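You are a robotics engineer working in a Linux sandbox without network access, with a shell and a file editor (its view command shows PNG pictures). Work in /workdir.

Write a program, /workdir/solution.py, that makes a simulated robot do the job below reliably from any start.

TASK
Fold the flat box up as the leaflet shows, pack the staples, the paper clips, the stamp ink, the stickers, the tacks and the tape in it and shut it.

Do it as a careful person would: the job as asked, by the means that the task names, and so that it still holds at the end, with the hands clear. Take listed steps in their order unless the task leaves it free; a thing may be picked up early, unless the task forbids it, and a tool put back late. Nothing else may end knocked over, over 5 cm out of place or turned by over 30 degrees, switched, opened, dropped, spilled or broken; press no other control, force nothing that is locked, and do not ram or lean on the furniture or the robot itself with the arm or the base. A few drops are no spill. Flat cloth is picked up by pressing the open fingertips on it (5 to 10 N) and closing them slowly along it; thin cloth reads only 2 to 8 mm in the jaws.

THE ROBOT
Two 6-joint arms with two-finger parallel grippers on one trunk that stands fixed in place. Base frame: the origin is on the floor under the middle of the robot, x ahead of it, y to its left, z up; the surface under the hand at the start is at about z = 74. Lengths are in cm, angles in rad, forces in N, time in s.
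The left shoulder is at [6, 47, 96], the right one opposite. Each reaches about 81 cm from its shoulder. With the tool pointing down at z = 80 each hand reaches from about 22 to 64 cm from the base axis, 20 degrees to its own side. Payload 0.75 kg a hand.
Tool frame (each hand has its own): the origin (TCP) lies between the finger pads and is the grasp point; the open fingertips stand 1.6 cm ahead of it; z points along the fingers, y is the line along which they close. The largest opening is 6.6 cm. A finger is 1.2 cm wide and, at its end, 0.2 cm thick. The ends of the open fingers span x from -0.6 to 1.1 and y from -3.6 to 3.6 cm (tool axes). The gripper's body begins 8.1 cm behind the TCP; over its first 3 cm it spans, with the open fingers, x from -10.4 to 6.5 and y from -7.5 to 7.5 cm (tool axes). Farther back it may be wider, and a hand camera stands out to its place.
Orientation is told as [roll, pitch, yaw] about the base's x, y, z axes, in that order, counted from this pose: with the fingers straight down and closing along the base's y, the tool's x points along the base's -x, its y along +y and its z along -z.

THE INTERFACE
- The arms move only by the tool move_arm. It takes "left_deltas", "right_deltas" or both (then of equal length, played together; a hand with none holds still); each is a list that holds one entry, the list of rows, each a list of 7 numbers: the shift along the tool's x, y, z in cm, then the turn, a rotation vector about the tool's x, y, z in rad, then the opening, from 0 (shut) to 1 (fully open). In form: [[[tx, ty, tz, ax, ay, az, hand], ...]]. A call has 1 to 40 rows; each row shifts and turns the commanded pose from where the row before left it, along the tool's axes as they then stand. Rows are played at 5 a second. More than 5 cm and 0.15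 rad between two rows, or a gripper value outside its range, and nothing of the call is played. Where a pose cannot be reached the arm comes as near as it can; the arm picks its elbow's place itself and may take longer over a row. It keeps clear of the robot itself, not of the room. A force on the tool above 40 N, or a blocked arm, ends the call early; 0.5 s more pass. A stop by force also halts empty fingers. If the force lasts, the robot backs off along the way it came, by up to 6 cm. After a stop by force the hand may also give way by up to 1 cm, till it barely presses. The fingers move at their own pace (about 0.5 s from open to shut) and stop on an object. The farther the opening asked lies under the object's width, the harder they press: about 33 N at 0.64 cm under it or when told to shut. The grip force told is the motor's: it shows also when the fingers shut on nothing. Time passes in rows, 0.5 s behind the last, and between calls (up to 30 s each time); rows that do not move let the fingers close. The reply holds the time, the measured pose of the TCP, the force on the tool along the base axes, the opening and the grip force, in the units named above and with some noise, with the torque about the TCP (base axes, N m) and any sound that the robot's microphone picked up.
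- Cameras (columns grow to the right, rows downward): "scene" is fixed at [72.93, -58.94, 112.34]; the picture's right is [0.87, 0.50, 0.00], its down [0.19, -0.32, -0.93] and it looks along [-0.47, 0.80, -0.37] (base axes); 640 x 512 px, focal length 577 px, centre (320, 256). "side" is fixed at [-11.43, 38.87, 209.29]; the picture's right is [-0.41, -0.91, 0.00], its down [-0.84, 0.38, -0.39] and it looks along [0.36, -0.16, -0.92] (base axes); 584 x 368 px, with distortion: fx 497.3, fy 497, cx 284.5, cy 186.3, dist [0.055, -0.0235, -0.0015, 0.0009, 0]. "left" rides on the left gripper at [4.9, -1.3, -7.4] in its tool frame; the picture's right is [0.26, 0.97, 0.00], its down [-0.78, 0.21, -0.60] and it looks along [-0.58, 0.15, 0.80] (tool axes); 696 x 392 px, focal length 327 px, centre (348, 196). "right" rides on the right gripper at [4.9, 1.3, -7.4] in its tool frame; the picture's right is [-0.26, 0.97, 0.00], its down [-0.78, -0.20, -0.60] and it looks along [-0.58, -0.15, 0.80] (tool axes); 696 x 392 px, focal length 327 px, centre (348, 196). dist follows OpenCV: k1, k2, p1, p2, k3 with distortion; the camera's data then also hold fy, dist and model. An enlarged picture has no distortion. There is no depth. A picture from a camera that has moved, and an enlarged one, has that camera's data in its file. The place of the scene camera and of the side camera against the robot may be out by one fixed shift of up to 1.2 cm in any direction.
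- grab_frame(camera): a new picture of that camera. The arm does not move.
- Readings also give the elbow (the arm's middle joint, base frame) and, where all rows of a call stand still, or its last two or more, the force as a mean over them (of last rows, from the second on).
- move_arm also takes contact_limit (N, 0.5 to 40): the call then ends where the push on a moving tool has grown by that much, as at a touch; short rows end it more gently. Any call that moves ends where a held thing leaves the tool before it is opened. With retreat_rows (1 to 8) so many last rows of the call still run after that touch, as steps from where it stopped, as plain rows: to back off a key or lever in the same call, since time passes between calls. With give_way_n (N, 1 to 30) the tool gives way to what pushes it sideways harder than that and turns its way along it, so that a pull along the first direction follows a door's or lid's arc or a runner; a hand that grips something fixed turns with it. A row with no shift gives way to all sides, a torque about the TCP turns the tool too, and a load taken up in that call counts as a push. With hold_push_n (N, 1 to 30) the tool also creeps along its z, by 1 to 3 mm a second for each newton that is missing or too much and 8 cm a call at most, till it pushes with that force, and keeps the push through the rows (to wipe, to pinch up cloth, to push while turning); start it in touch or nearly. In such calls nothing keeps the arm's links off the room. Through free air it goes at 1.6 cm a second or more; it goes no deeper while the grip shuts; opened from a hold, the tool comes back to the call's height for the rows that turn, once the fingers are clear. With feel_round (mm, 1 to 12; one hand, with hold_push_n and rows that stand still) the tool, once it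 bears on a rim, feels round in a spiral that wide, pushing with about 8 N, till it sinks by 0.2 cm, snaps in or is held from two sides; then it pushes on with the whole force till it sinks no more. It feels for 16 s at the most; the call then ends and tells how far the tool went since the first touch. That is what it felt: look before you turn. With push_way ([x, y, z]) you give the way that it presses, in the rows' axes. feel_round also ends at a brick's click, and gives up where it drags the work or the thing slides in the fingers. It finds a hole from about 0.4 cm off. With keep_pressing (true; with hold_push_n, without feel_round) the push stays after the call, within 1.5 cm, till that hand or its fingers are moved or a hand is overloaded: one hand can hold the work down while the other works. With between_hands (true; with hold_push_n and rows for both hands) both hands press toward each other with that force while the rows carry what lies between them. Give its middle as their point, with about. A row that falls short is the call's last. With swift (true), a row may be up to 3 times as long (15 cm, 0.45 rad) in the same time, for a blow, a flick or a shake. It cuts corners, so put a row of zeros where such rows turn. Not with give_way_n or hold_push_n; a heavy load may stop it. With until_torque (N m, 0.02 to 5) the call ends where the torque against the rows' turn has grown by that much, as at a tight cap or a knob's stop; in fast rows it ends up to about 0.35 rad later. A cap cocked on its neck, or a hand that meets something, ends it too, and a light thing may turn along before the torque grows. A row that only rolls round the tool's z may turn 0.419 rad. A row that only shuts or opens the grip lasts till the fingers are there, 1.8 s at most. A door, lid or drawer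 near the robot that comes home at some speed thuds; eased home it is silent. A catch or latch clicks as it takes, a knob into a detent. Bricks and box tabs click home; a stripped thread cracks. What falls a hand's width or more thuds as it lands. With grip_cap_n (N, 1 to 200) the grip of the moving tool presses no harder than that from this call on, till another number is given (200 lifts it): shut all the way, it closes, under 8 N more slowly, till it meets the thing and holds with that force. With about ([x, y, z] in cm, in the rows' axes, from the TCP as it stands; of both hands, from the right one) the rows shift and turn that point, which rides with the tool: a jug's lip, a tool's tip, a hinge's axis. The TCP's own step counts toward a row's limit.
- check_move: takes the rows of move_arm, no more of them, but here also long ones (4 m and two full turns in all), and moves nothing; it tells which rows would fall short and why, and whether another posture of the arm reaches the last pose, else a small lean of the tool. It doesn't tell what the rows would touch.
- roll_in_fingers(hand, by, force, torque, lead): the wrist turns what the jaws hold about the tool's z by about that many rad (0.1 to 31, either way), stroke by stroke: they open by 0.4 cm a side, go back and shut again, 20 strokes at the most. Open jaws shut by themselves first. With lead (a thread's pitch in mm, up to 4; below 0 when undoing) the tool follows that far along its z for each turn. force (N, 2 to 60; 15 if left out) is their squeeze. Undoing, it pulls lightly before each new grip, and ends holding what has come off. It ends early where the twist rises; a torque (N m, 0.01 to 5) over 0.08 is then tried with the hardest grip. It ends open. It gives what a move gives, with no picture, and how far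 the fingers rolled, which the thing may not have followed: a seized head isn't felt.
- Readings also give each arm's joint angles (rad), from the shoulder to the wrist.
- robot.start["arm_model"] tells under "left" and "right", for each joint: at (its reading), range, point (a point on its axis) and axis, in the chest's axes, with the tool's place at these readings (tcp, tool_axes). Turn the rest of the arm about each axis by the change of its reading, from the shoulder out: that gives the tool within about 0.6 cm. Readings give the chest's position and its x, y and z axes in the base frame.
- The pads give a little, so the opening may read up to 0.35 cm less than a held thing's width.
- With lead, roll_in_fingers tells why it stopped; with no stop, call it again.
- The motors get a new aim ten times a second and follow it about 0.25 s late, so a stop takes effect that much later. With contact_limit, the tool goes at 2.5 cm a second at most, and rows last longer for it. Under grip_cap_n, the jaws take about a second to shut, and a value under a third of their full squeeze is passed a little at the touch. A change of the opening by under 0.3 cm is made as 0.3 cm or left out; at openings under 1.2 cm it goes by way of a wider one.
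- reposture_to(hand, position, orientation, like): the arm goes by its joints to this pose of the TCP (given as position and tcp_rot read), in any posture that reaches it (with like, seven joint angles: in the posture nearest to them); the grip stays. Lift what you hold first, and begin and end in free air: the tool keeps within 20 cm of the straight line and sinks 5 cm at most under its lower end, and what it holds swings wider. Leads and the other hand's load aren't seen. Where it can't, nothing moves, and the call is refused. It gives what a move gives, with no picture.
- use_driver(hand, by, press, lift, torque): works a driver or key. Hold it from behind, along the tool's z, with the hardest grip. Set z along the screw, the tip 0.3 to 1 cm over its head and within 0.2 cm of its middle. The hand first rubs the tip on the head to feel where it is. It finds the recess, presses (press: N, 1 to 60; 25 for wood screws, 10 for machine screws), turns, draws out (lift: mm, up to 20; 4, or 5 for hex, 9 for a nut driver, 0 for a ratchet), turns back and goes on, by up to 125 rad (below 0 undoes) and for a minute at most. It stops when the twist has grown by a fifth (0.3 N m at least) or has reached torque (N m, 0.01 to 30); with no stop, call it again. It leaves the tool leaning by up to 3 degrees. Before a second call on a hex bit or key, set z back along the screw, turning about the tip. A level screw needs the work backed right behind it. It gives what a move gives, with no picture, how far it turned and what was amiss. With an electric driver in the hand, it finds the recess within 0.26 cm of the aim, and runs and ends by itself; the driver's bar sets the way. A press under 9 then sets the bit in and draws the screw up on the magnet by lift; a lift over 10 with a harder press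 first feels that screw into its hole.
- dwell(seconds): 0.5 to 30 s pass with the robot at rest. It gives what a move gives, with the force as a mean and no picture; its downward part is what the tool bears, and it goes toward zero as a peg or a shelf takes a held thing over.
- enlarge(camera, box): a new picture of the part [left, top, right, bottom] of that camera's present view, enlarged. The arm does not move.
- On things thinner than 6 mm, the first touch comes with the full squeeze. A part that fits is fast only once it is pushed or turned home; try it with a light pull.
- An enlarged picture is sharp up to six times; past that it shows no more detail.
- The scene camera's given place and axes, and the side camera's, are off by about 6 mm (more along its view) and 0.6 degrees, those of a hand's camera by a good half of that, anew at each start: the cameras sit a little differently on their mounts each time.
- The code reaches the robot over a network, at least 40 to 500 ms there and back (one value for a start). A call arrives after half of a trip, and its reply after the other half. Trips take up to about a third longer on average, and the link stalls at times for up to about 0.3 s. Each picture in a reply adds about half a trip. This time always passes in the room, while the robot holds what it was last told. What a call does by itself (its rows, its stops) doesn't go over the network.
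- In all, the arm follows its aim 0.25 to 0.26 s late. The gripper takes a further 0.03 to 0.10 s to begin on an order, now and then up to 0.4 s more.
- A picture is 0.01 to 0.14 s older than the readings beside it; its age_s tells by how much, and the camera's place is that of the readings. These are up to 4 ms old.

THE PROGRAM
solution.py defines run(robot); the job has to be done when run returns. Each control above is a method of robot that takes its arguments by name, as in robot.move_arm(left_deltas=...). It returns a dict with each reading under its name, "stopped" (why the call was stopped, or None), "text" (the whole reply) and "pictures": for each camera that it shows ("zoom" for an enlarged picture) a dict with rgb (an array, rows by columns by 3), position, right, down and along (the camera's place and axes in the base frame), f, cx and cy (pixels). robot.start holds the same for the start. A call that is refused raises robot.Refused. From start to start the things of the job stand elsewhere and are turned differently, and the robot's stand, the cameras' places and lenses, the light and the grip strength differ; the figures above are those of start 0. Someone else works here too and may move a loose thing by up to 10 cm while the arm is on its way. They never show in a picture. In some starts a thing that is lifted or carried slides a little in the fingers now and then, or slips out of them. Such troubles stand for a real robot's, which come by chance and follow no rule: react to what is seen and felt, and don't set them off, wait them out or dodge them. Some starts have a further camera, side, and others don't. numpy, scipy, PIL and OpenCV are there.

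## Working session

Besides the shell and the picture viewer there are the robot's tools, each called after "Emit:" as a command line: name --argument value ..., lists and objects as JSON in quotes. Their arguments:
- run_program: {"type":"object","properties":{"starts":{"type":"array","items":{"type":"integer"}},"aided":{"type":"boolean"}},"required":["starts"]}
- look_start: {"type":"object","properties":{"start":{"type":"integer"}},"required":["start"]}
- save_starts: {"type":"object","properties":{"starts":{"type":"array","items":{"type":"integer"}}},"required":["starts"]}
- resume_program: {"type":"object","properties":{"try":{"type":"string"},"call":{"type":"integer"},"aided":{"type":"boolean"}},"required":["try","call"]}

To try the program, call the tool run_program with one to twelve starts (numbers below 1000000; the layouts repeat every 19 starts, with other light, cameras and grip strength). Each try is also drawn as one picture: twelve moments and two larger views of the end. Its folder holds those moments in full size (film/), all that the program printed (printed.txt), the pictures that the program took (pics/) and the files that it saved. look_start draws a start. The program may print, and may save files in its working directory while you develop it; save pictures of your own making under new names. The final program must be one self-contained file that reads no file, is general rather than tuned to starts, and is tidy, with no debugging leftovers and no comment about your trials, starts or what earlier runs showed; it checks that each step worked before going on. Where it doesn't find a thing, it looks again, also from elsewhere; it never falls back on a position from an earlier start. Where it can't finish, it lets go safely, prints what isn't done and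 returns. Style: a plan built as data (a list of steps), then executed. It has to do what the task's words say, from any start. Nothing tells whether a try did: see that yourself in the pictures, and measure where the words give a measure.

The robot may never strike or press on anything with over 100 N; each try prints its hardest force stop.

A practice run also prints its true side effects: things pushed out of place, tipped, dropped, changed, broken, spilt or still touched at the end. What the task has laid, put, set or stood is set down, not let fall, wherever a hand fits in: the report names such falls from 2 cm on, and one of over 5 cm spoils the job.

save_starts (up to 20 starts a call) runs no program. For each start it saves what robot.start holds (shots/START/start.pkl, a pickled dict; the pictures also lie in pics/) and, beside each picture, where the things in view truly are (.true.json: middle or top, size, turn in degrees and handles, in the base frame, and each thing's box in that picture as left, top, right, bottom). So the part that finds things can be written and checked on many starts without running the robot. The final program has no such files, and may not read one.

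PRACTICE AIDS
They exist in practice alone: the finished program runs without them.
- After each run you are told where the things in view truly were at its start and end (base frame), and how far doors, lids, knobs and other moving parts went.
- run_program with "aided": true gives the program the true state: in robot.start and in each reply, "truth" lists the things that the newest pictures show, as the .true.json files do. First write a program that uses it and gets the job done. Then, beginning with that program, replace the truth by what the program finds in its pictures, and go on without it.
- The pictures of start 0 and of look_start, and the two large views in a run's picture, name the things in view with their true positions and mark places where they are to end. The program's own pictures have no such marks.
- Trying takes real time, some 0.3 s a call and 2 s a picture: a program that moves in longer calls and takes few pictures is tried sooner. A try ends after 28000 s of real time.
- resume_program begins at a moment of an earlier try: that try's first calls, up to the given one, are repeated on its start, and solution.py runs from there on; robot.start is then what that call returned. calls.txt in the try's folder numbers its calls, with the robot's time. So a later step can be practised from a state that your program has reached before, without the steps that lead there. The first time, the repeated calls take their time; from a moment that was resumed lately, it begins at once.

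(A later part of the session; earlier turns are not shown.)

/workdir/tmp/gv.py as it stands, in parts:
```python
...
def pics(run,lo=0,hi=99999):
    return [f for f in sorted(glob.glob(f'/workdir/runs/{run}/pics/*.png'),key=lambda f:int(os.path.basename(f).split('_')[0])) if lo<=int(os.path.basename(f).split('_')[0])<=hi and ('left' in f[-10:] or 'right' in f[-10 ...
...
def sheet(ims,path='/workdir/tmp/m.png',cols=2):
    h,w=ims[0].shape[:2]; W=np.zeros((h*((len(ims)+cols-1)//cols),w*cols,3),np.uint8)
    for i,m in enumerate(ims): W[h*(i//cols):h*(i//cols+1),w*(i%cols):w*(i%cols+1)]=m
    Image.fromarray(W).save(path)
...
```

```bash
cd /workdir && cat src/70_goods.py src/75_placing.py; tail -42 runs/114_start11/log.txt | cut -c1-420
```

```text
# ---------------------------------------------------------------- the goods

# Length, width and height; the span of hues; the place in the box.
GOODS = {
    "staples": ((5.0, 2.8, 1.8), (115, 170), (5.6, -2.9)),
    "paper clips": ((5.4, 3.6, 2.0), (205, 236), (-5.4, -2.5)),
    "stamp ink": ((5.6, 2.6, 2.6), (245, 285), (0.0, 3.3)),
    "stickers": ((4.0, 4.0, 1.8), (42, 60), (5.8, 2.6)),
    "tacks": ((4.2, 3.2, 2.0), (-20, 14), (-5.9, 3.0)),
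    "tape": ((4.2, 4.2, 1.8), (33, 42), (0.2, -2.2)),
}


class Good:
    """One of the goods as it was seen: the middle of its foot, its yaw, and its size as it lies."""

    sure = False  # Whether the whole of it was in sight.

    def __init__(self, name, place, yaw, size):
        self.name, self.place, self.yaw, self.size = name, np.array(place, float), yaw, np.array(size)

    def corners(self):
        turns = np.arange(0, 360, 22.5)
        plan = np.c_[cos(turns), sin(turns)] if self.name == "tape" else np.array([(1, 1), (-1, 1), (-1, -1), (1, -1)])
        return self.place + np.array([(*corner, z) for corner in plan / 2 for z in (0, 1)]) * self.size @ rot(Z, self.yaw).T

    def clearance(self, points):
        local = np.abs((points - self.place) @ rot(Z, self.yaw)) - self.size * [0.5, 0.5, 1]
        return local.max(-1)

    def turned_from(self, other):
        alike = 90 if self.size[0] == self.size[1] else 180
        return 0.0 if self.name == "tape" else (self.yaw - other.yaw + alike / 2) % alike - alike / 2

    def differs(self, other):
        return abs(self.turned_from(other)) > 12 or np.linalg.norm(self.place - other.place) > 1.0 or self.size[2] != other.size[2]

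    def move_with(self, taking, putting):
        turn = putting[1] @ taking[1].T
        self.place = putting[0] + turn @ (self.place - taking[0])
        self.yaw += np.degrees(turn_of(turn)[2])

    def inside(self, box):
        """Whether it lies in the box, clear of where the lid's wings and flap will come."""
        return bool(np.all(np.abs((self.corners() - box.origin) @ box.axes) < [9.4, 7.6, 5.0]))


def floor_at(room, box, point):
    local = (point - box.origin) @ box.axes
    return TABLE + (TRAY_FLOOR if room.off_tray(point) < 0 else CARD if abs(local[0]) < 10 and -9 < local[1] < 31 else 0)


def spot_good(room, box, view, name):
    """One of the goods as a hand's picture shows it; None where it does not show."""
    size, (low, high), _ = GOODS[name]
    hue, strength, value = cv2.split(cv2.cvtColor(view.colour, cv2.COLOR_RGB2HSV))
    hue, slack = (hue + 40) % 360 - 40, 5 * (30 < low < 60)
    gaudy = (strength > 0.32) & (value > 0.17) | (strength > 0.15) & (strength * value > 0.115) & (slack == 0)
    painted = np.uint8((hue > low - slack) & (hue < high + slack) & gaudy)
    if slack:
        painted &= (cv2.dilate(view.cover(box.panels()), np.ones((7, 7), np.uint8)) == 0) | (view.warmth > 0.24)
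    painted = cv2.morphologyEx(painted, cv2.MORPH_OPEN, np.ones((2, 2), np.uint8))
    reach = int(0.7 * view.focal / (view.point[2] - TABLE)) * 2 + 1
    count, labels = cv2.connectedComponents(cv2.dilate(painted, cv2.getStructuringElement(cv2.MORPH_ELLIPSE, (reach, reach))))
    found = []
    for label in range(1, count):
        rows, columns = np.nonzero((labels == label) & (painted > 0))
        outline = cv2.convexHull(np.int32(np.c_[columns, rows]))
        ground = view.on_plane(outline[:, 0], TABLE + 1.4)
        middle = (ground.min(0) + ground.max(0)) / 2
        possible = room.support(middle) > -10 and room.clearance(middle, False) > 0
        if possible and 4 < cv2.contourArea(np.float32(ground[:, :2])) < 60 and low < np.median(hue[rows, columns]) < high:
            good, fit = fit_good(view, name, size, outline, [*middle[:2], floor_at(room, box, middle)])
            around = np.r_[good.corners() + 0.1 * (good.corners() - good.place), ground]
            whole = np.all(np.abs(view.project(around) - view.centre) < view.size / 2 - 2) and view.arm.unhidden(view.joints + view.arm.offset, around).all()
            good.sure = bool(whole and fit > (0.84 if good.size[2] == size[2] else 0.9))
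            good.fit=fit #dev
            found += [(fit, good)] * (fit > 0.5)
    return max(found, key=lambda item: item[0])[1] if found else None


def fit_good(view, name, size, outline, place):
    """Lays a thing's shape over an outline in a picture: upright if that fits, else on the face that fits best."""
    outline = np.float32(outline)

    def overlap(pose, lying):
        shape = cv2.convexHull(np.float32(view.project(Good(name, [*pose[:2], place[2]], pose[2], lying).corners())))
        common = cv2.intersectConvexConvex(shape, outline)[0]
        return common / (cv2.contourArea(shape) + cv2.contourArea(outline) - common)

    faces = [size] if name == "tape" else [size, (size[0], size[2], size[1]), (size[1], size[2], size[0])]
    fits = [(*climb(lambda pose: overlap(pose, lying), [*place[:2], yaw], [0.5, 0.5, 15], 0.1), lying)
            for lying in faces for yaw in (0, 45, 90, 135)]
    pose, fit, lying = max(fits, key=lambda item: item[1] + 0.06 * (item[2] is size))
    return Good(name, [*pose[:2], place[2]], pose[2], lying), fit


def grasp(place, yaw, lean, opening):
    """The pose that holds a thing standing at a place, leaning along it."""
    axes = rot(Z, yaw) @ rot(Y, lean) @ DOWN
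    return (*by_tip(place + Z * (0.5 + 0.7 * abs(sin(lean))) + 0.4 * abs(sin(lean)) * axes[:, 2] * [1, 1, 0], axes), opening)


def takings(rig, arm, good, others, leans, turns=(0, 180)):
    """The ways in which an arm can take a thing, the best first: (worth, pose, turn, lean, width)."""
    found = []
    for turn, lean in product(range(0, 360, 45) if good.name == "tape" else turns, leans):
        width = good.size[1 if turn % 180 == 0 else 0]
        for spare in (2.4, 1.4):
            pose = grasp(good.place, good.yaw + turn, lean, min(width + spare, SPAN))
            hand = hull(pose)
            free = min([other.clearance(hand).min() for other in others] + [rig.room.clearance(hand, False).min(), 1])
            reach = leeway(arm.side, *pose[:2])
            if free > -0.3 and reach > 0 and arm.posture_for([backed(pose, 6), pose]) is not None:
                found.append((min(reach, 3) + 4 * free + spare - abs(lean) / 12 - width + good.size[1] - arm.effort([pose]) / 2, pose, turn, lean, width))
    return sorted(found, key=lambda item: -item[0])


def free_slot(box, good, others):
    """The place in the box nearest to a thing's own at which it and the fingers are clear of what is in there."""
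    wanted, half = np.array(GOODS[good.name][2]), good.size[:2] / 2
    around = np.array(list(product((-1, -0.5, 0, 0.5, 1), repeat=2)))
    outline = np.r_[np.c_[around * (half + 0.1), np.ones(25)], [(0, k * (half[1] + 0.9), 1) for k in (1, -1)]]
    slots = [slot for slot in wanted + np.array(list(product(np.arange(-12, 12.1, 0.5), np.arange(-7, 7.1, 0.5))))
             if np.all(np.abs(slot - [0, 0.2]) + half < [8.4, 5.2])]
    slots.sort(key=lambda slot: np.linalg.norm(slot - wanted))
    return box.at(*next((slot for slot in slots if all(other.clearance(box.at(outline + [*slot, 0])).min() > 0 for other in others)), wanted), CARD)


def packing(rig, box, good, others):
    """The poses in which the left hand takes a thing and sets it in the box, and its width; None if it is out of reach."""
    slot = free_slot(box, good, others)
    square = good.size[0] == good.size[1]
    for worth, pose, _, lean, width in takings(rig, rig.left, good, others, (0, 10, -10, 20, -20), range(0, 360, 90 if square else 180)):
        putting = rig.left.easiest([[grasp(slot, box.yaw + turn, lean, width)] for turn in (0, 180)])
        if rig.left.posture_for([backed(putting[0], 9), *putting]) is not None:
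            return pose, putting[0], width
    return None


def handing(rig, box, good, others):
    """The poses in which the right hand brings a thing within the left one's reach, and its width."""
    room = rig.room
    spots = np.array([(x, y, TABLE) for x in np.arange(20, 50, 1.5) for y in np.arange(-16, 26, 1.5)])
    off = room.off_tray(spots)
    spots[off < 0, 2] += TRAY_FLOOR
    edges = box.edges()[0]
    free = np.minimum.reduce([np.abs(off) - 3.6, room.support(spots) - 1, np.linalg.norm(spots[:, None, :2] - edges[:, :2], axis=2).min(1) - 7,
                              np.abs((spots - box.origin) @ box.axes)[:, :2].max(1) - 15, *[other.clearance(spots) - 4 for other in others]])
    spots, free = spots[free > 0], free[free > 0]

    def margin(side, yaw, lean):
        pose = grasp(np.zeros(3), yaw, lean, SPAN)
        return np.minimum(leeway(side, spots + pose[0], pose[1]), room.clearance(spots[:, None] + hull(pose), False).min(1))

    found = []
    for worth, pose, turn, lean, width in takings(rig, rig.right, good, others, (0, 15, -15, 30, -30, 45, -45), (0, 90, 180, 270)):
        for yaw in range(0, 360, 45):
            left = np.max([margin("left", yaw - turn + k, tilt) - abs(tilt) / 15 for k in (0, 180) for tilt in (0, 20, -20)], 0)
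            least = np.minimum(left, margin("right", yaw, lean))
            score = worth + 2 * np.minimum(least, 3) + np.minimum(free, 1.5) - 20 * (least < 0.3)
            if len(spots):
                found.append((score.max(), pose, grasp(spots[score.argmax()], yaw, lean, width), width))
    for _, pose, putting, width in sorted(found, key=lambda item: -item[0]):
        if rig.right.posture_for([backed(putting, 6), putting]) is not None:
            return pose, putting, width
    raise Trouble("neither hand can bring the thing to the box")


def take(arm, pose, width):
    arm.move(backed(pose, 3.5))
    arm.settle()
    arm.move(pose, step=1.0)
    arm.grip(0, grip_cap_n=20)
    if abs(arm.reading("opening") + 0.1 - width) > 0.45:
        arm.grip(pose[2])
        raise Trouble("the thing is not between the fingers as it was seen")
    arm.carrying = True
    arm.rise(pose[0][2] + 3)


def put(arm, pose, width, floor):
    arm.begin([pose], None, floor)
    arm.move((pose[0] + Z, pose[1]))
    if arm.reading("opening") < width - 0.8:
        raise Trouble("the thing has slipped out of the fingers")
    arm.settle()
    arm.move(pose[:2], step=0.4)
    arm.carrying = False
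    arm.grip(width + 0.9)
    arm.move(backed(pose[:2], 4))


# ---------------------------------------------------------------- where the box has to stand

def carried(box, places, points):
    """Points that go with the box, for each of many places (x, y, yaw) of it; and the turns."""
    turns = Rotation.from_euler("z", places[:, 2:] - box.yaw, degrees=True).as_matrix()
    origins = np.c_[places[:, :2], np.full(len(places), box.origin[2])]
    return (np.asarray(points) - box.origin) @ turns.transpose(0, 2, 1) + origins[:, None], turns


def footing(room, box, places):
    """By how much the box, standing at each place, stays clear of other things and on the table."""
    base = carried(box, places, box.at(np.c_[PANELS["base"][3], np.zeros(4)]))[0]
    return np.minimum(room.clearance(carried(box, places, box.edges()[0][::3])[0]).min(1), room.support(base).min(1) + 2)


def elbow_room(room, box, needs, places):
    """By how much the hands, with the box at each place, stay within reach and clear of other things on their best paths."""
    def margin(side, path):
        points, turns = carried(box, places, [pose[0] for pose in path])
        reach = leeway(side, points, turns[:, None] @ np.array([pose[1] for pose in path]))
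        borne = np.where(points[..., 2] < TABLE + 2.5, room.support(points) + 3, np.inf)
        hands = carried(box, places, np.concatenate([hull(pose) for pose in path]))[0]
        return np.minimum(np.minimum(reach, borne).min(1), room.clearance(hands).min(1))

    return np.min([np.full(len(places), 9.0)] + [np.max([margin(side, path) for path in paths], 0) for side, paths in needs], 0)


def roomiest(arm, box, paths):
    """Of several paths that do the same, the one with the most room that the arm can follow."""
    def worth(path):
        return min(elbow_room(arm.rig.room, box, [(arm.side, [path])], box.state[None, :3])[0], 2.5) - 0.3 * arm.effort(path)

    return max(paths, key=worth)


def workable(rig, needs):
    return all(any(rig.arms[side].posture_for(path) is not None for path in paths) for side, paths in needs)


def rate_places(room, box, steps, places):
    """The places that will do for the first step, and that step's margin at each; those that also suit the next steps come first."""
    room_left = elbow_room(room, box, steps[0].needs(box), places)
    places, room_left = places[room_left > -1], room_left[room_left > -1]
    if len(places):
        room_left = np.minimum(room_left, 1.5 * footing(room, box, places))
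    worth = 4 * np.minimum(room_left, 1.5) + np.minimum(room_left, 4) - np.linalg.norm((places - box.state[:3]) * [0.1, 0.1, 0.05], axis=1)
    lasting = room_left.copy()
    for step in steps[1:]:
        still = lasting > 0
        if still.any():
            lasting[still] = np.minimum(lasting[still], elbow_room(room, box, step.needs(box), places[still]))
            worth += 0.4 * np.clip(lasting, 0, 2.5)
    order = np.argsort(-worth)
    order = order[room_left[order] > -1]
    return places[order], room_left[order]


def best_places(room, box, steps):
    rough = np.array(list(product(np.arange(22, 60, 1.0), np.arange(0, 50, 2.0), np.arange(-28, 29, 4.0))))
    places = rate_places(room, box, steps, rough[np.abs(rough - box.state[:3]).max(1) < 32])[0]
    if not len(places):
        return places, np.zeros(0)
    fine = np.array(list(product(np.arange(-0.75, 1, 0.25), (-1, 0, 1), (-2, -1, 0, 1, 2))))
    return rate_places(room, box, steps, np.r_[np.concatenate([place + fine for place in places[:3]]), places[3:300:3]])


def slide_path(rig, box, place):
    """The poses in which the left hand slides the box to a place, by a raised side or by pressing on its floor; None if it cannot."""
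    places = np.linspace(box.state[:3], place, 5)
    clear = footing(rig.room, box, places)
    if clear.min() < min(clear[0], clear[-1], 0.5) - 0.4:
        return None
    sides = [s for hand, s in HANDED.items() if box.bend[f"{hand} side"] > 70]
    pinches = [on_side(box, s, v, 0, sense) for s in sides for v in (3, -3) for sense in (1, -1)]
    presses = [on_floor(box, u, v, across) for u, v in ((0, 5), (5, 5), (-5, 5), (0, 14), (5, 0), (-5, 14)) for across in (X, -X, Y, -Y)
               if len(sides) < 2 or v > 9]
    for holds in (pinches, presses):
        paths = [[Box(x, y, box.origin[2], yaw).place(((pose[0] - box.origin) @ box.axes, box.axes.T @ pose[1], pose[2])) for x, y, yaw in places]
                 for pose in holds if elbow_room(rig.room, box, [("left", [[pose]])], places).min() > 0.5]
        efforts = [rig.left.effort(path) + 0.15 * np.linalg.norm(path[0][0] - box.at(0, 6, 0)) for path in paths]
        if paths and min(efforts) < np.inf:
            return paths[int(np.argmin(efforts))]
    return None


def slide(arm, box, path):
    pressing = path[0][2] > 0
    arm.begin(path, SPAN if pressing else 4.5, box.above)
    if pressing:
        hold_down(arm, path[0], 12)
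    else:
        pinch(arm, path[0], 4.5)
    start = arm.pose()
    with suppress(Trouble):
        arm.move(*path[1:], step=1.5, turn=0.05)
        for _ in range(2):
            (point, axes), (aim, aimed) = arm.pose(), forward(arm.side, arm.goal)
            arm.move((aim + (path[-1][0] - point) * [1, 1, 0], spin(Z * turn_of(path[-1][1] @ axes.T)) @ aimed))
    point, axes = arm.pose()
    turn = np.degrees(turn_of(axes @ start[1].T)[2])
    box.take_state(np.r_[(point + rot(Z, turn) @ (box.origin - start[0]))[:2], box.yaw + turn, box.state[3:]])
    arm.push = Arm.push
    arm.move((point + Z * pressing, axes))
    if not pressing:
        arm.grip(3.0)
    arm.rise(box.above)


def better_place(rig, box, steps, enough):
    """The path that slides the box to where the first of some steps needs it; None if it may stay."""
    needs = steps[0].needs(box)
    here = elbow_room(rig.room, box, needs, box.state[None, :3])[0] if workable(rig, needs) else -np.inf
    if here > enough:
        return None
    for place, margin in list(zip(*best_places(rig.room, box, steps)))[:150]:
        if margin > max(here + 0.4, -0.6) and workable(rig, steps[0].needs(box.in_state(np.r_[place, box.state[3:]]))):
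            path = slide_path(rig, box, place)
            if path:
                log(f'\n  slide {box.state[:3]} -> {place} margin {here:.1f} -> {margin:.1f}')
                return path
    if here < -0.6:
        raise Trouble("there is no room for the hands")
    return None


 @599 ..[ None ] [ None ] [ None ] [ None ] [ 0.93S ] 
#616 pack staples/0 38.0,17.4,-4 good=[ 33.1 -20.5  74.4] 156  e=[ 0.3 -0. ] -2 [ 0.92S ] [ 0.96S ] 
#640 pack staples/1 38.0,17.4,-4 good=[30.3 -1.2 74. ] 90  e=[0.2 0.4] 0 [ 0.97S ] [ 0.92S ] 
#662 pack staples/2 38.0,17.4,-4 good=[43.1 14.2 74.3] 178  e=[0.4 0.5] 2  @662 ..
#666 pack paper clips/0 38.1,17.4,-4 good=[ 41.4 -24.3  74.4] 150  e=[ 0.6 -0. ] -1 [ None ] [ 0.94 ] [ 0.90S ] 
#677 pack paper clips/1 38.1,17.4,-4 good=[ 35.9 -18.6  74.4] 152  e=[0.2 0.3] 1 [ 0.93S ] [ 0.95S ] 
#698 pack paper clips/2 38.1,17.4,-4 good=[30.2 -0.9 74. ] 92  e=[0.3 0.4] 1 [ 0.94S ] [ 0.97S ] 
#721 pack paper clips/3 38.1,17.4,-4 good=[32.1 15.7 74.3] 176  e=[0.3 0.4] 0  @721 ..
#725 pack stamp ink/0 38.1,17.4,-4 good=[ 36.4 -13.   74.4] 156  e=[0.2 0.5] -1 [ 0.94S ] [ 0.96S ] 
#746 pack stamp ink/1 38.1,17.4,-4 good=[30.4 -1.  74. ] 88  e=[0.2 0.3] -1 [ 0.96S ] [ 0.96S ] 
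#770 pack stamp ink/2 38.1,17.4,-4 good=[38.2 20.8 74.3] 174  e=[0.3 0.2] -1  @770 ..
#774 pack stickers/0 38.1,17.4,-4 good=[ 45.  -17.2  74.4] 152  e=[ 0.9 -0. ] -1 [ 0.91S ] [ 0.95S ] 
#801 pack stickers/1 38.1,17.4,-4 good=[30.8 -0.9 74. ] 0  e=[0.2 0.3] 89 [ 0.94S ] [ 0.74 ] 
#824 pack stickers/2 38.1,17.4,-4 good=[44.1 19.6 74.6] 176  e=[0.1 0.2] 89  @824 ..
#828 pack tacks/0 38.0,17.4,-4 good=[39.1 -5.9 74.4] 161  e=[-0.4  0.5] 1 [ 0.95S ] [ 0.95S ] [ 0.95S ] 
#860 pack tacks/1 38.0,17.4,-4 good=[32.  21.2 74.3] 176  e=[0.3 0.3] -1  @860 ..
#864 pack tape/0 38.1,17.4,-4 err=0.3,0.2,-0.3 good=[ 48.4 -10.1  74.4] 36  e=[1.  0.1] 64 [ 0.90S ] [ None ] [ None ] [ None ] [ 0.96S ] 
#897 pack tape/1 38.1,17.4,-4 err=0.3,0.2,-0.2 good=[29.9  0.2 74. ] 2  e=[-0.1  0. ] 66 [ 0.95S ] [ None ] [ None ] [ None ] [ None ] [ None ] [ None ] [ None ] [ None ] [ 0.71 ] [ None ] [ 0.93 ] [ None ] 
  !! TROUBLE the tape cannot be found
[ None ] [ None ] [ None ] [ None ] [ None ] [ None ] [ None ] [ 0.72 ] [ None ] [ 0.93 ] [ 0.92S ] 
#973 pack tape/3 38.1,17.4,-4 err=0.3,0.2,-0.3 good=[38.  14.8 74.3] 178  e=[ 0.3 -0.3] 71  @973 ..
#977 left lid wing/0 38.2,17.2,-4 err=0.3,0.0,-0.3 LW=91(98)  @977 
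#977 right lid wing/0 38.2,17.2,-4 err=0.3,0.0,-0.3 RW=96(99)  @977 
#977 stand back wall/0 38.2,17.2,-4 err=0.3,0.0,-0.3 BW=0(0) LID=0(-0) 
   lifted 20.5,16.4 F=1,-1 o=3.5  LS=90 RW=97 WT=81 IW=98 FW=90 LBE=86 FLAP=62 ...
#1009 stand back wall/1 38.0,17.1,-4 BW=37(41) LID=19(14)  @1009 
#1009 shut lid/0 38.0,17.1,-4 BW=37(41) LID=19(14) 
   ready -9.5,11.6 F=-0,-4 o=0.0 db=0.2,-0.9,0 FLAP=66 BW=90 LID=57 RBE=90 LBE=90 
   in -7.0,9.1 F=-5,1 o=0.0 db=0.3,-0.9,0 FLAP=104 
   down -7.3,6.6 F=-1,-1 o=0.0 db=0.3,-0.9,0 LID=67 
   home 5.9,4.0 F=2,6 o=6.6 db=0.3,-0.9,0 FLAP=50 LID=85 [0.54 0.65][0.66 0.31][0.54 0.33][0.69 0.29][0.69 0.31][0.62 0.33]
  !! TROUBLE the box is not seen clearly
[0.73 1.57][0.47 0.74][0.49 0.53][0.57 0.53][0.51 0.43][0.51 0.42]
  !! TROUBLE the box is not seen clearly
[0.79 1.89][0.45 0.76][0.76 0.55][0.44 0.98][0.79 0.36][0.72 0.55]
  !! TROUBLE the box is not seen clearly
[0.33 3.03][0.21 1.20][0.13 2.43][0.11 3.38][0.17 8.59][0.14 9.07]
  !! TROUBLE the box is not seen clearly

FAILED shut the lid the box is not seen clearly
t 1997.0
```

```bash
cd /workdir && ls runs/114_start11/pics | grep png | tail -40 | tr '\n' ' '; echo; sed -n '1005,1075p' runs/114_start11/calls.txt | cut -c1-200; cat tmp/gv.py
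```

```text
706_left.png 710_left.png 728_left.png 730_left.png 732_left.png 738_right.png 741_right.png 743_right.png 748_right.png 765_left.png 771_left.png 789_left.png 791_left.png 793_left.png 798_right.png 814_left.png 820_left.png 839_left.png 841_left.png 843_left.png 850_right.png 870_left.png 874_left.png 894_left.png 896_left.png 898_left.png 904_left.png 911_left.png 930_left.png 932_left.png 934_left.png 939_right.png 959_left.png 962_right.png 965_left.png 968_right.png 973_left.png 992_left.png 995_right.png 999_left.png 
1005 1804.3 s grab_frame
1006 1806.8 s move_arm
1007 1807.1 s grab_frame
1008 1809.8 s move_arm
1009 1810.1 s grab_frame
1010 1813.0 s move_arm
1011 1816.7 s move_arm
1012 1817.8 s move_arm
1013 1818.9 s move_arm
1014 1819.9 s move_arm
1015 1821.6 s move_arm
1016 1823.4 s move_arm
1017 1825.8 s move_arm
1018 1826.8 s move_arm
1019 1830.3 s move_arm
1020 1832.5 s move_arm
1021 1833.6 s move_arm
1022 1834.7 s move_arm
1023 1835.8 s move_arm
1024 1838.9 s move_arm
1025 1842.1 s move_arm
1026 1843.6 s move_arm
1027 1845.0 s move_arm
1028 1848.8 s dwell
1029 1850.0 s move_arm
1030 1851.4 s move_arm
1031 1852.4 s move_arm
1032 1855.8 s move_arm
1033 1861.6 s dwell
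1034 1865.3 s move_arm
1035 1865.6 s grab_frame
1036 1869.5 s move_arm
1037 1869.8 s grab_frame
1038 1875.1 s move_arm
1039 1875.4 s grab_frame
1040 1880.2 s move_arm
1041 1880.5 s grab_frame
1042 1885.3 s move_arm
1043 1885.6 s grab_frame
1044 1890.2 s move_arm
1045 1890.5 s grab_frame
1046 1896.0 s move_arm
1047 1899.2 s move_arm
1048 1899.5 s grab_frame
1049 1903.4 s move_arm
1050 1903.7 s grab_frame
1051 1908.4 s move_arm
1052 1908.7 s grab_frame
1053 1913.3 s move_arm
1054 1913.6 s grab_frame
1055 1918.1 s move_arm
1056 1918.4 s grab_frame
1057 1922.6 s move_arm
1058 1922.8 s grab_frame
1059 1928.1 s move_arm
1060 1931.4 s move_arm
1061 1931.7 s grab_frame
1062 1935.7 s move_arm
1063 1936.0 s grab_frame
1064 1940.7 s move_arm
1065 1941.0 s grab_frame
1066 1945.9 s move_arm
1067 1946.2 s grab_frame
1068 1951.2 s move_arm
1069 1951.5 s grab_frame
1070 1956.3 s move_arm
1071 1956.6 s grab_frame
1072 1962.5 s move_arm
1073 1965.7 s move_arm
1074 1966.0 s grab_frame
1075 1970.1 s move_arm
import sys; sys.path[:0]=['/workdir']
from solution import *
import json,glob,os
from PIL import Image
def load_view(job,f):
    d=json.load(open(f[:-4]+'.json')); d['rgb']=np.array(Image.open(f).convert('RGB'))
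    arm=job.left if 'left' in os.path.basename(f) else job.right
    v=View(d,arm.white); axes=v.axes@arm.bracket[1].T; point=v.point-axes@arm.bracket[0]
    v.arm,v.joints=arm,postures(arm.side,point,axes)[0]; v.point,v.axes=arm.camera(v.joints); v.rgb=d['rgb']; v.name=os.path.basename(f)[:-4]
    return v
def pics(run,lo=0,hi=99999):
    return [f for f in sorted(glob.glob(f'/workdir/runs/{run}/pics/*.png'),key=lambda f:int(os.path.basename(f).split('_')[0])) if lo<=int(os.path.basename(f).split('_')[0])<=hi and ('left' in f[-10:] or 'right' in f[-10:])]
def draw(im,v,g,c):
    P=cv2.convexHull(np.int32(v.project(g.corners())*16)); cv2.polylines(im,[P],True,c,1,cv2.LINE_AA,4)
def sheet(ims,path='/workdir/tmp/m.png',cols=2):
    h,w=ims[0].shape[:2]; W=np.zeros((h*((len(ims)+cols-1)//cols),w*cols,3),np.uint8)
    for i,m in enumerate(ims): W[h*(i//cols):h*(i//cols+1),w*(i%cols):w*(i%cols+1)]=m
    Image.fromarray(W).save(path)
if __name__=='__main__':
    job=load_job('113_start11',599)[0]; ims=[]
    for f in pics('113_start11',666):
        v=load_view(job,f)
        if v.point[2]<90.5 and v.arm.side=='right':
            r=spot_good(job.room,job.box,v,'staples'); im=v.rgb.copy()
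            if r: draw(im,v,r[0],(255,0,0)); draw(im,v,Good('s',[33.1,-20.4,74.4],-22,(5,2.8,1.8)),(255,255,0)); print(v.name,v.point,r[0].place,r[0].yaw,r[0].size,r[1])
            ims.append(im)
    print(len(ims)); sheet(ims[:4])
```

```bash
cd /workdir && python3 - <<'E'
import sys; sys.path[:0]=['/workdir/tmp']
from gv import *
fs=pics('114_start11',1200)
print([os.path.basename(f) for f in fs])
last=fs[-24:]
ims=[cv2.resize(np.array(Image.open(f).convert('RGB')),(348,196)) for f in last[:16]]
sheet(ims,cols=4)
E
```

```text
[]Traceback (most recent call last):
  File "<stdin>", line 7, in <module>
  File "/workdir/tmp/gv.py", line 16, in sheet
    h,w=ims[0].shape[:2]; W=np.zeros((h*((len(ims)+cols-1)//cols),w*cols,3),np.uint8)
        ~~~^^^
IndexError: list index out of range
```

View /workdir/tmp/m.png

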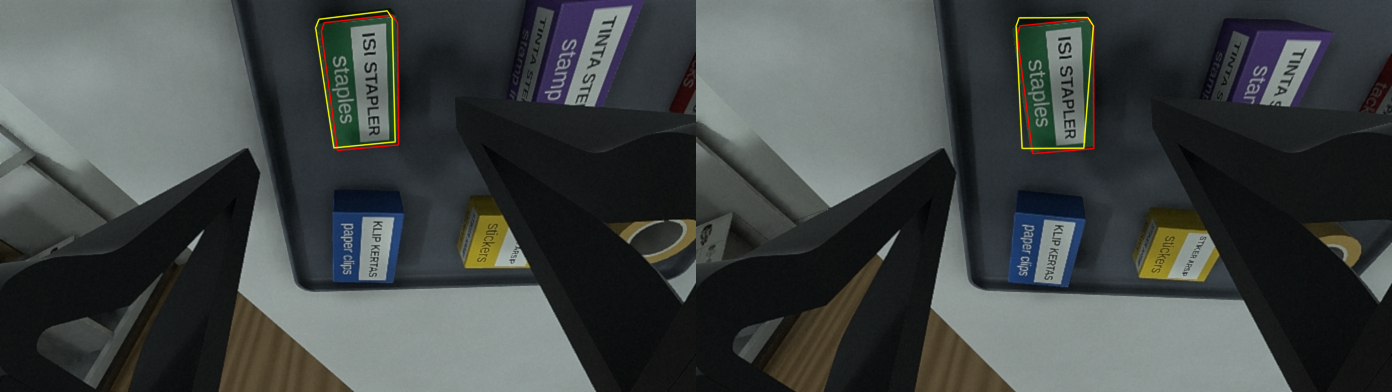

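```bash
cd /workdir && python3 - <<'E'
import sys; sys.path[:0]=['/workdir/tmp']
from gv import *
fs=pics('114_start11',0)
print(len(fs),[os.path.basename(f)[:-4] for f in fs[-45:]])
last=fs[-24:]
ims=[cv2.resize(np.array(Image.open(f).convert('RGB')),(348,196)) for f in last[:16]]
sheet(ims,cols=4)
E
```

```text
98 ['1010_right', '1013_left', '1015_left', '1017_left', '1019_left', '1022_right', '1025_left', '1028_right', '1030_right', '1032_right', '1034_right', '1036_right', '1039_left', '1041_left', '1043_left', '1046_left', '1048_left', '1050_left', '1078_left', '1080_left', '1082_left', '1109_left', '1111_left', '1113_left', '1115_left', '1117_left', '1119_left', '1122_left', '1124_left', '1126_left', '1128_left', '1130_left', '1133_left', '1136_left', '1138_left', '1140_left', '1142_left', '1144_left', '1146_left', '1149_left', '1151_left', '1153_left', '1155_left', '1157_left', '1159_left']
```

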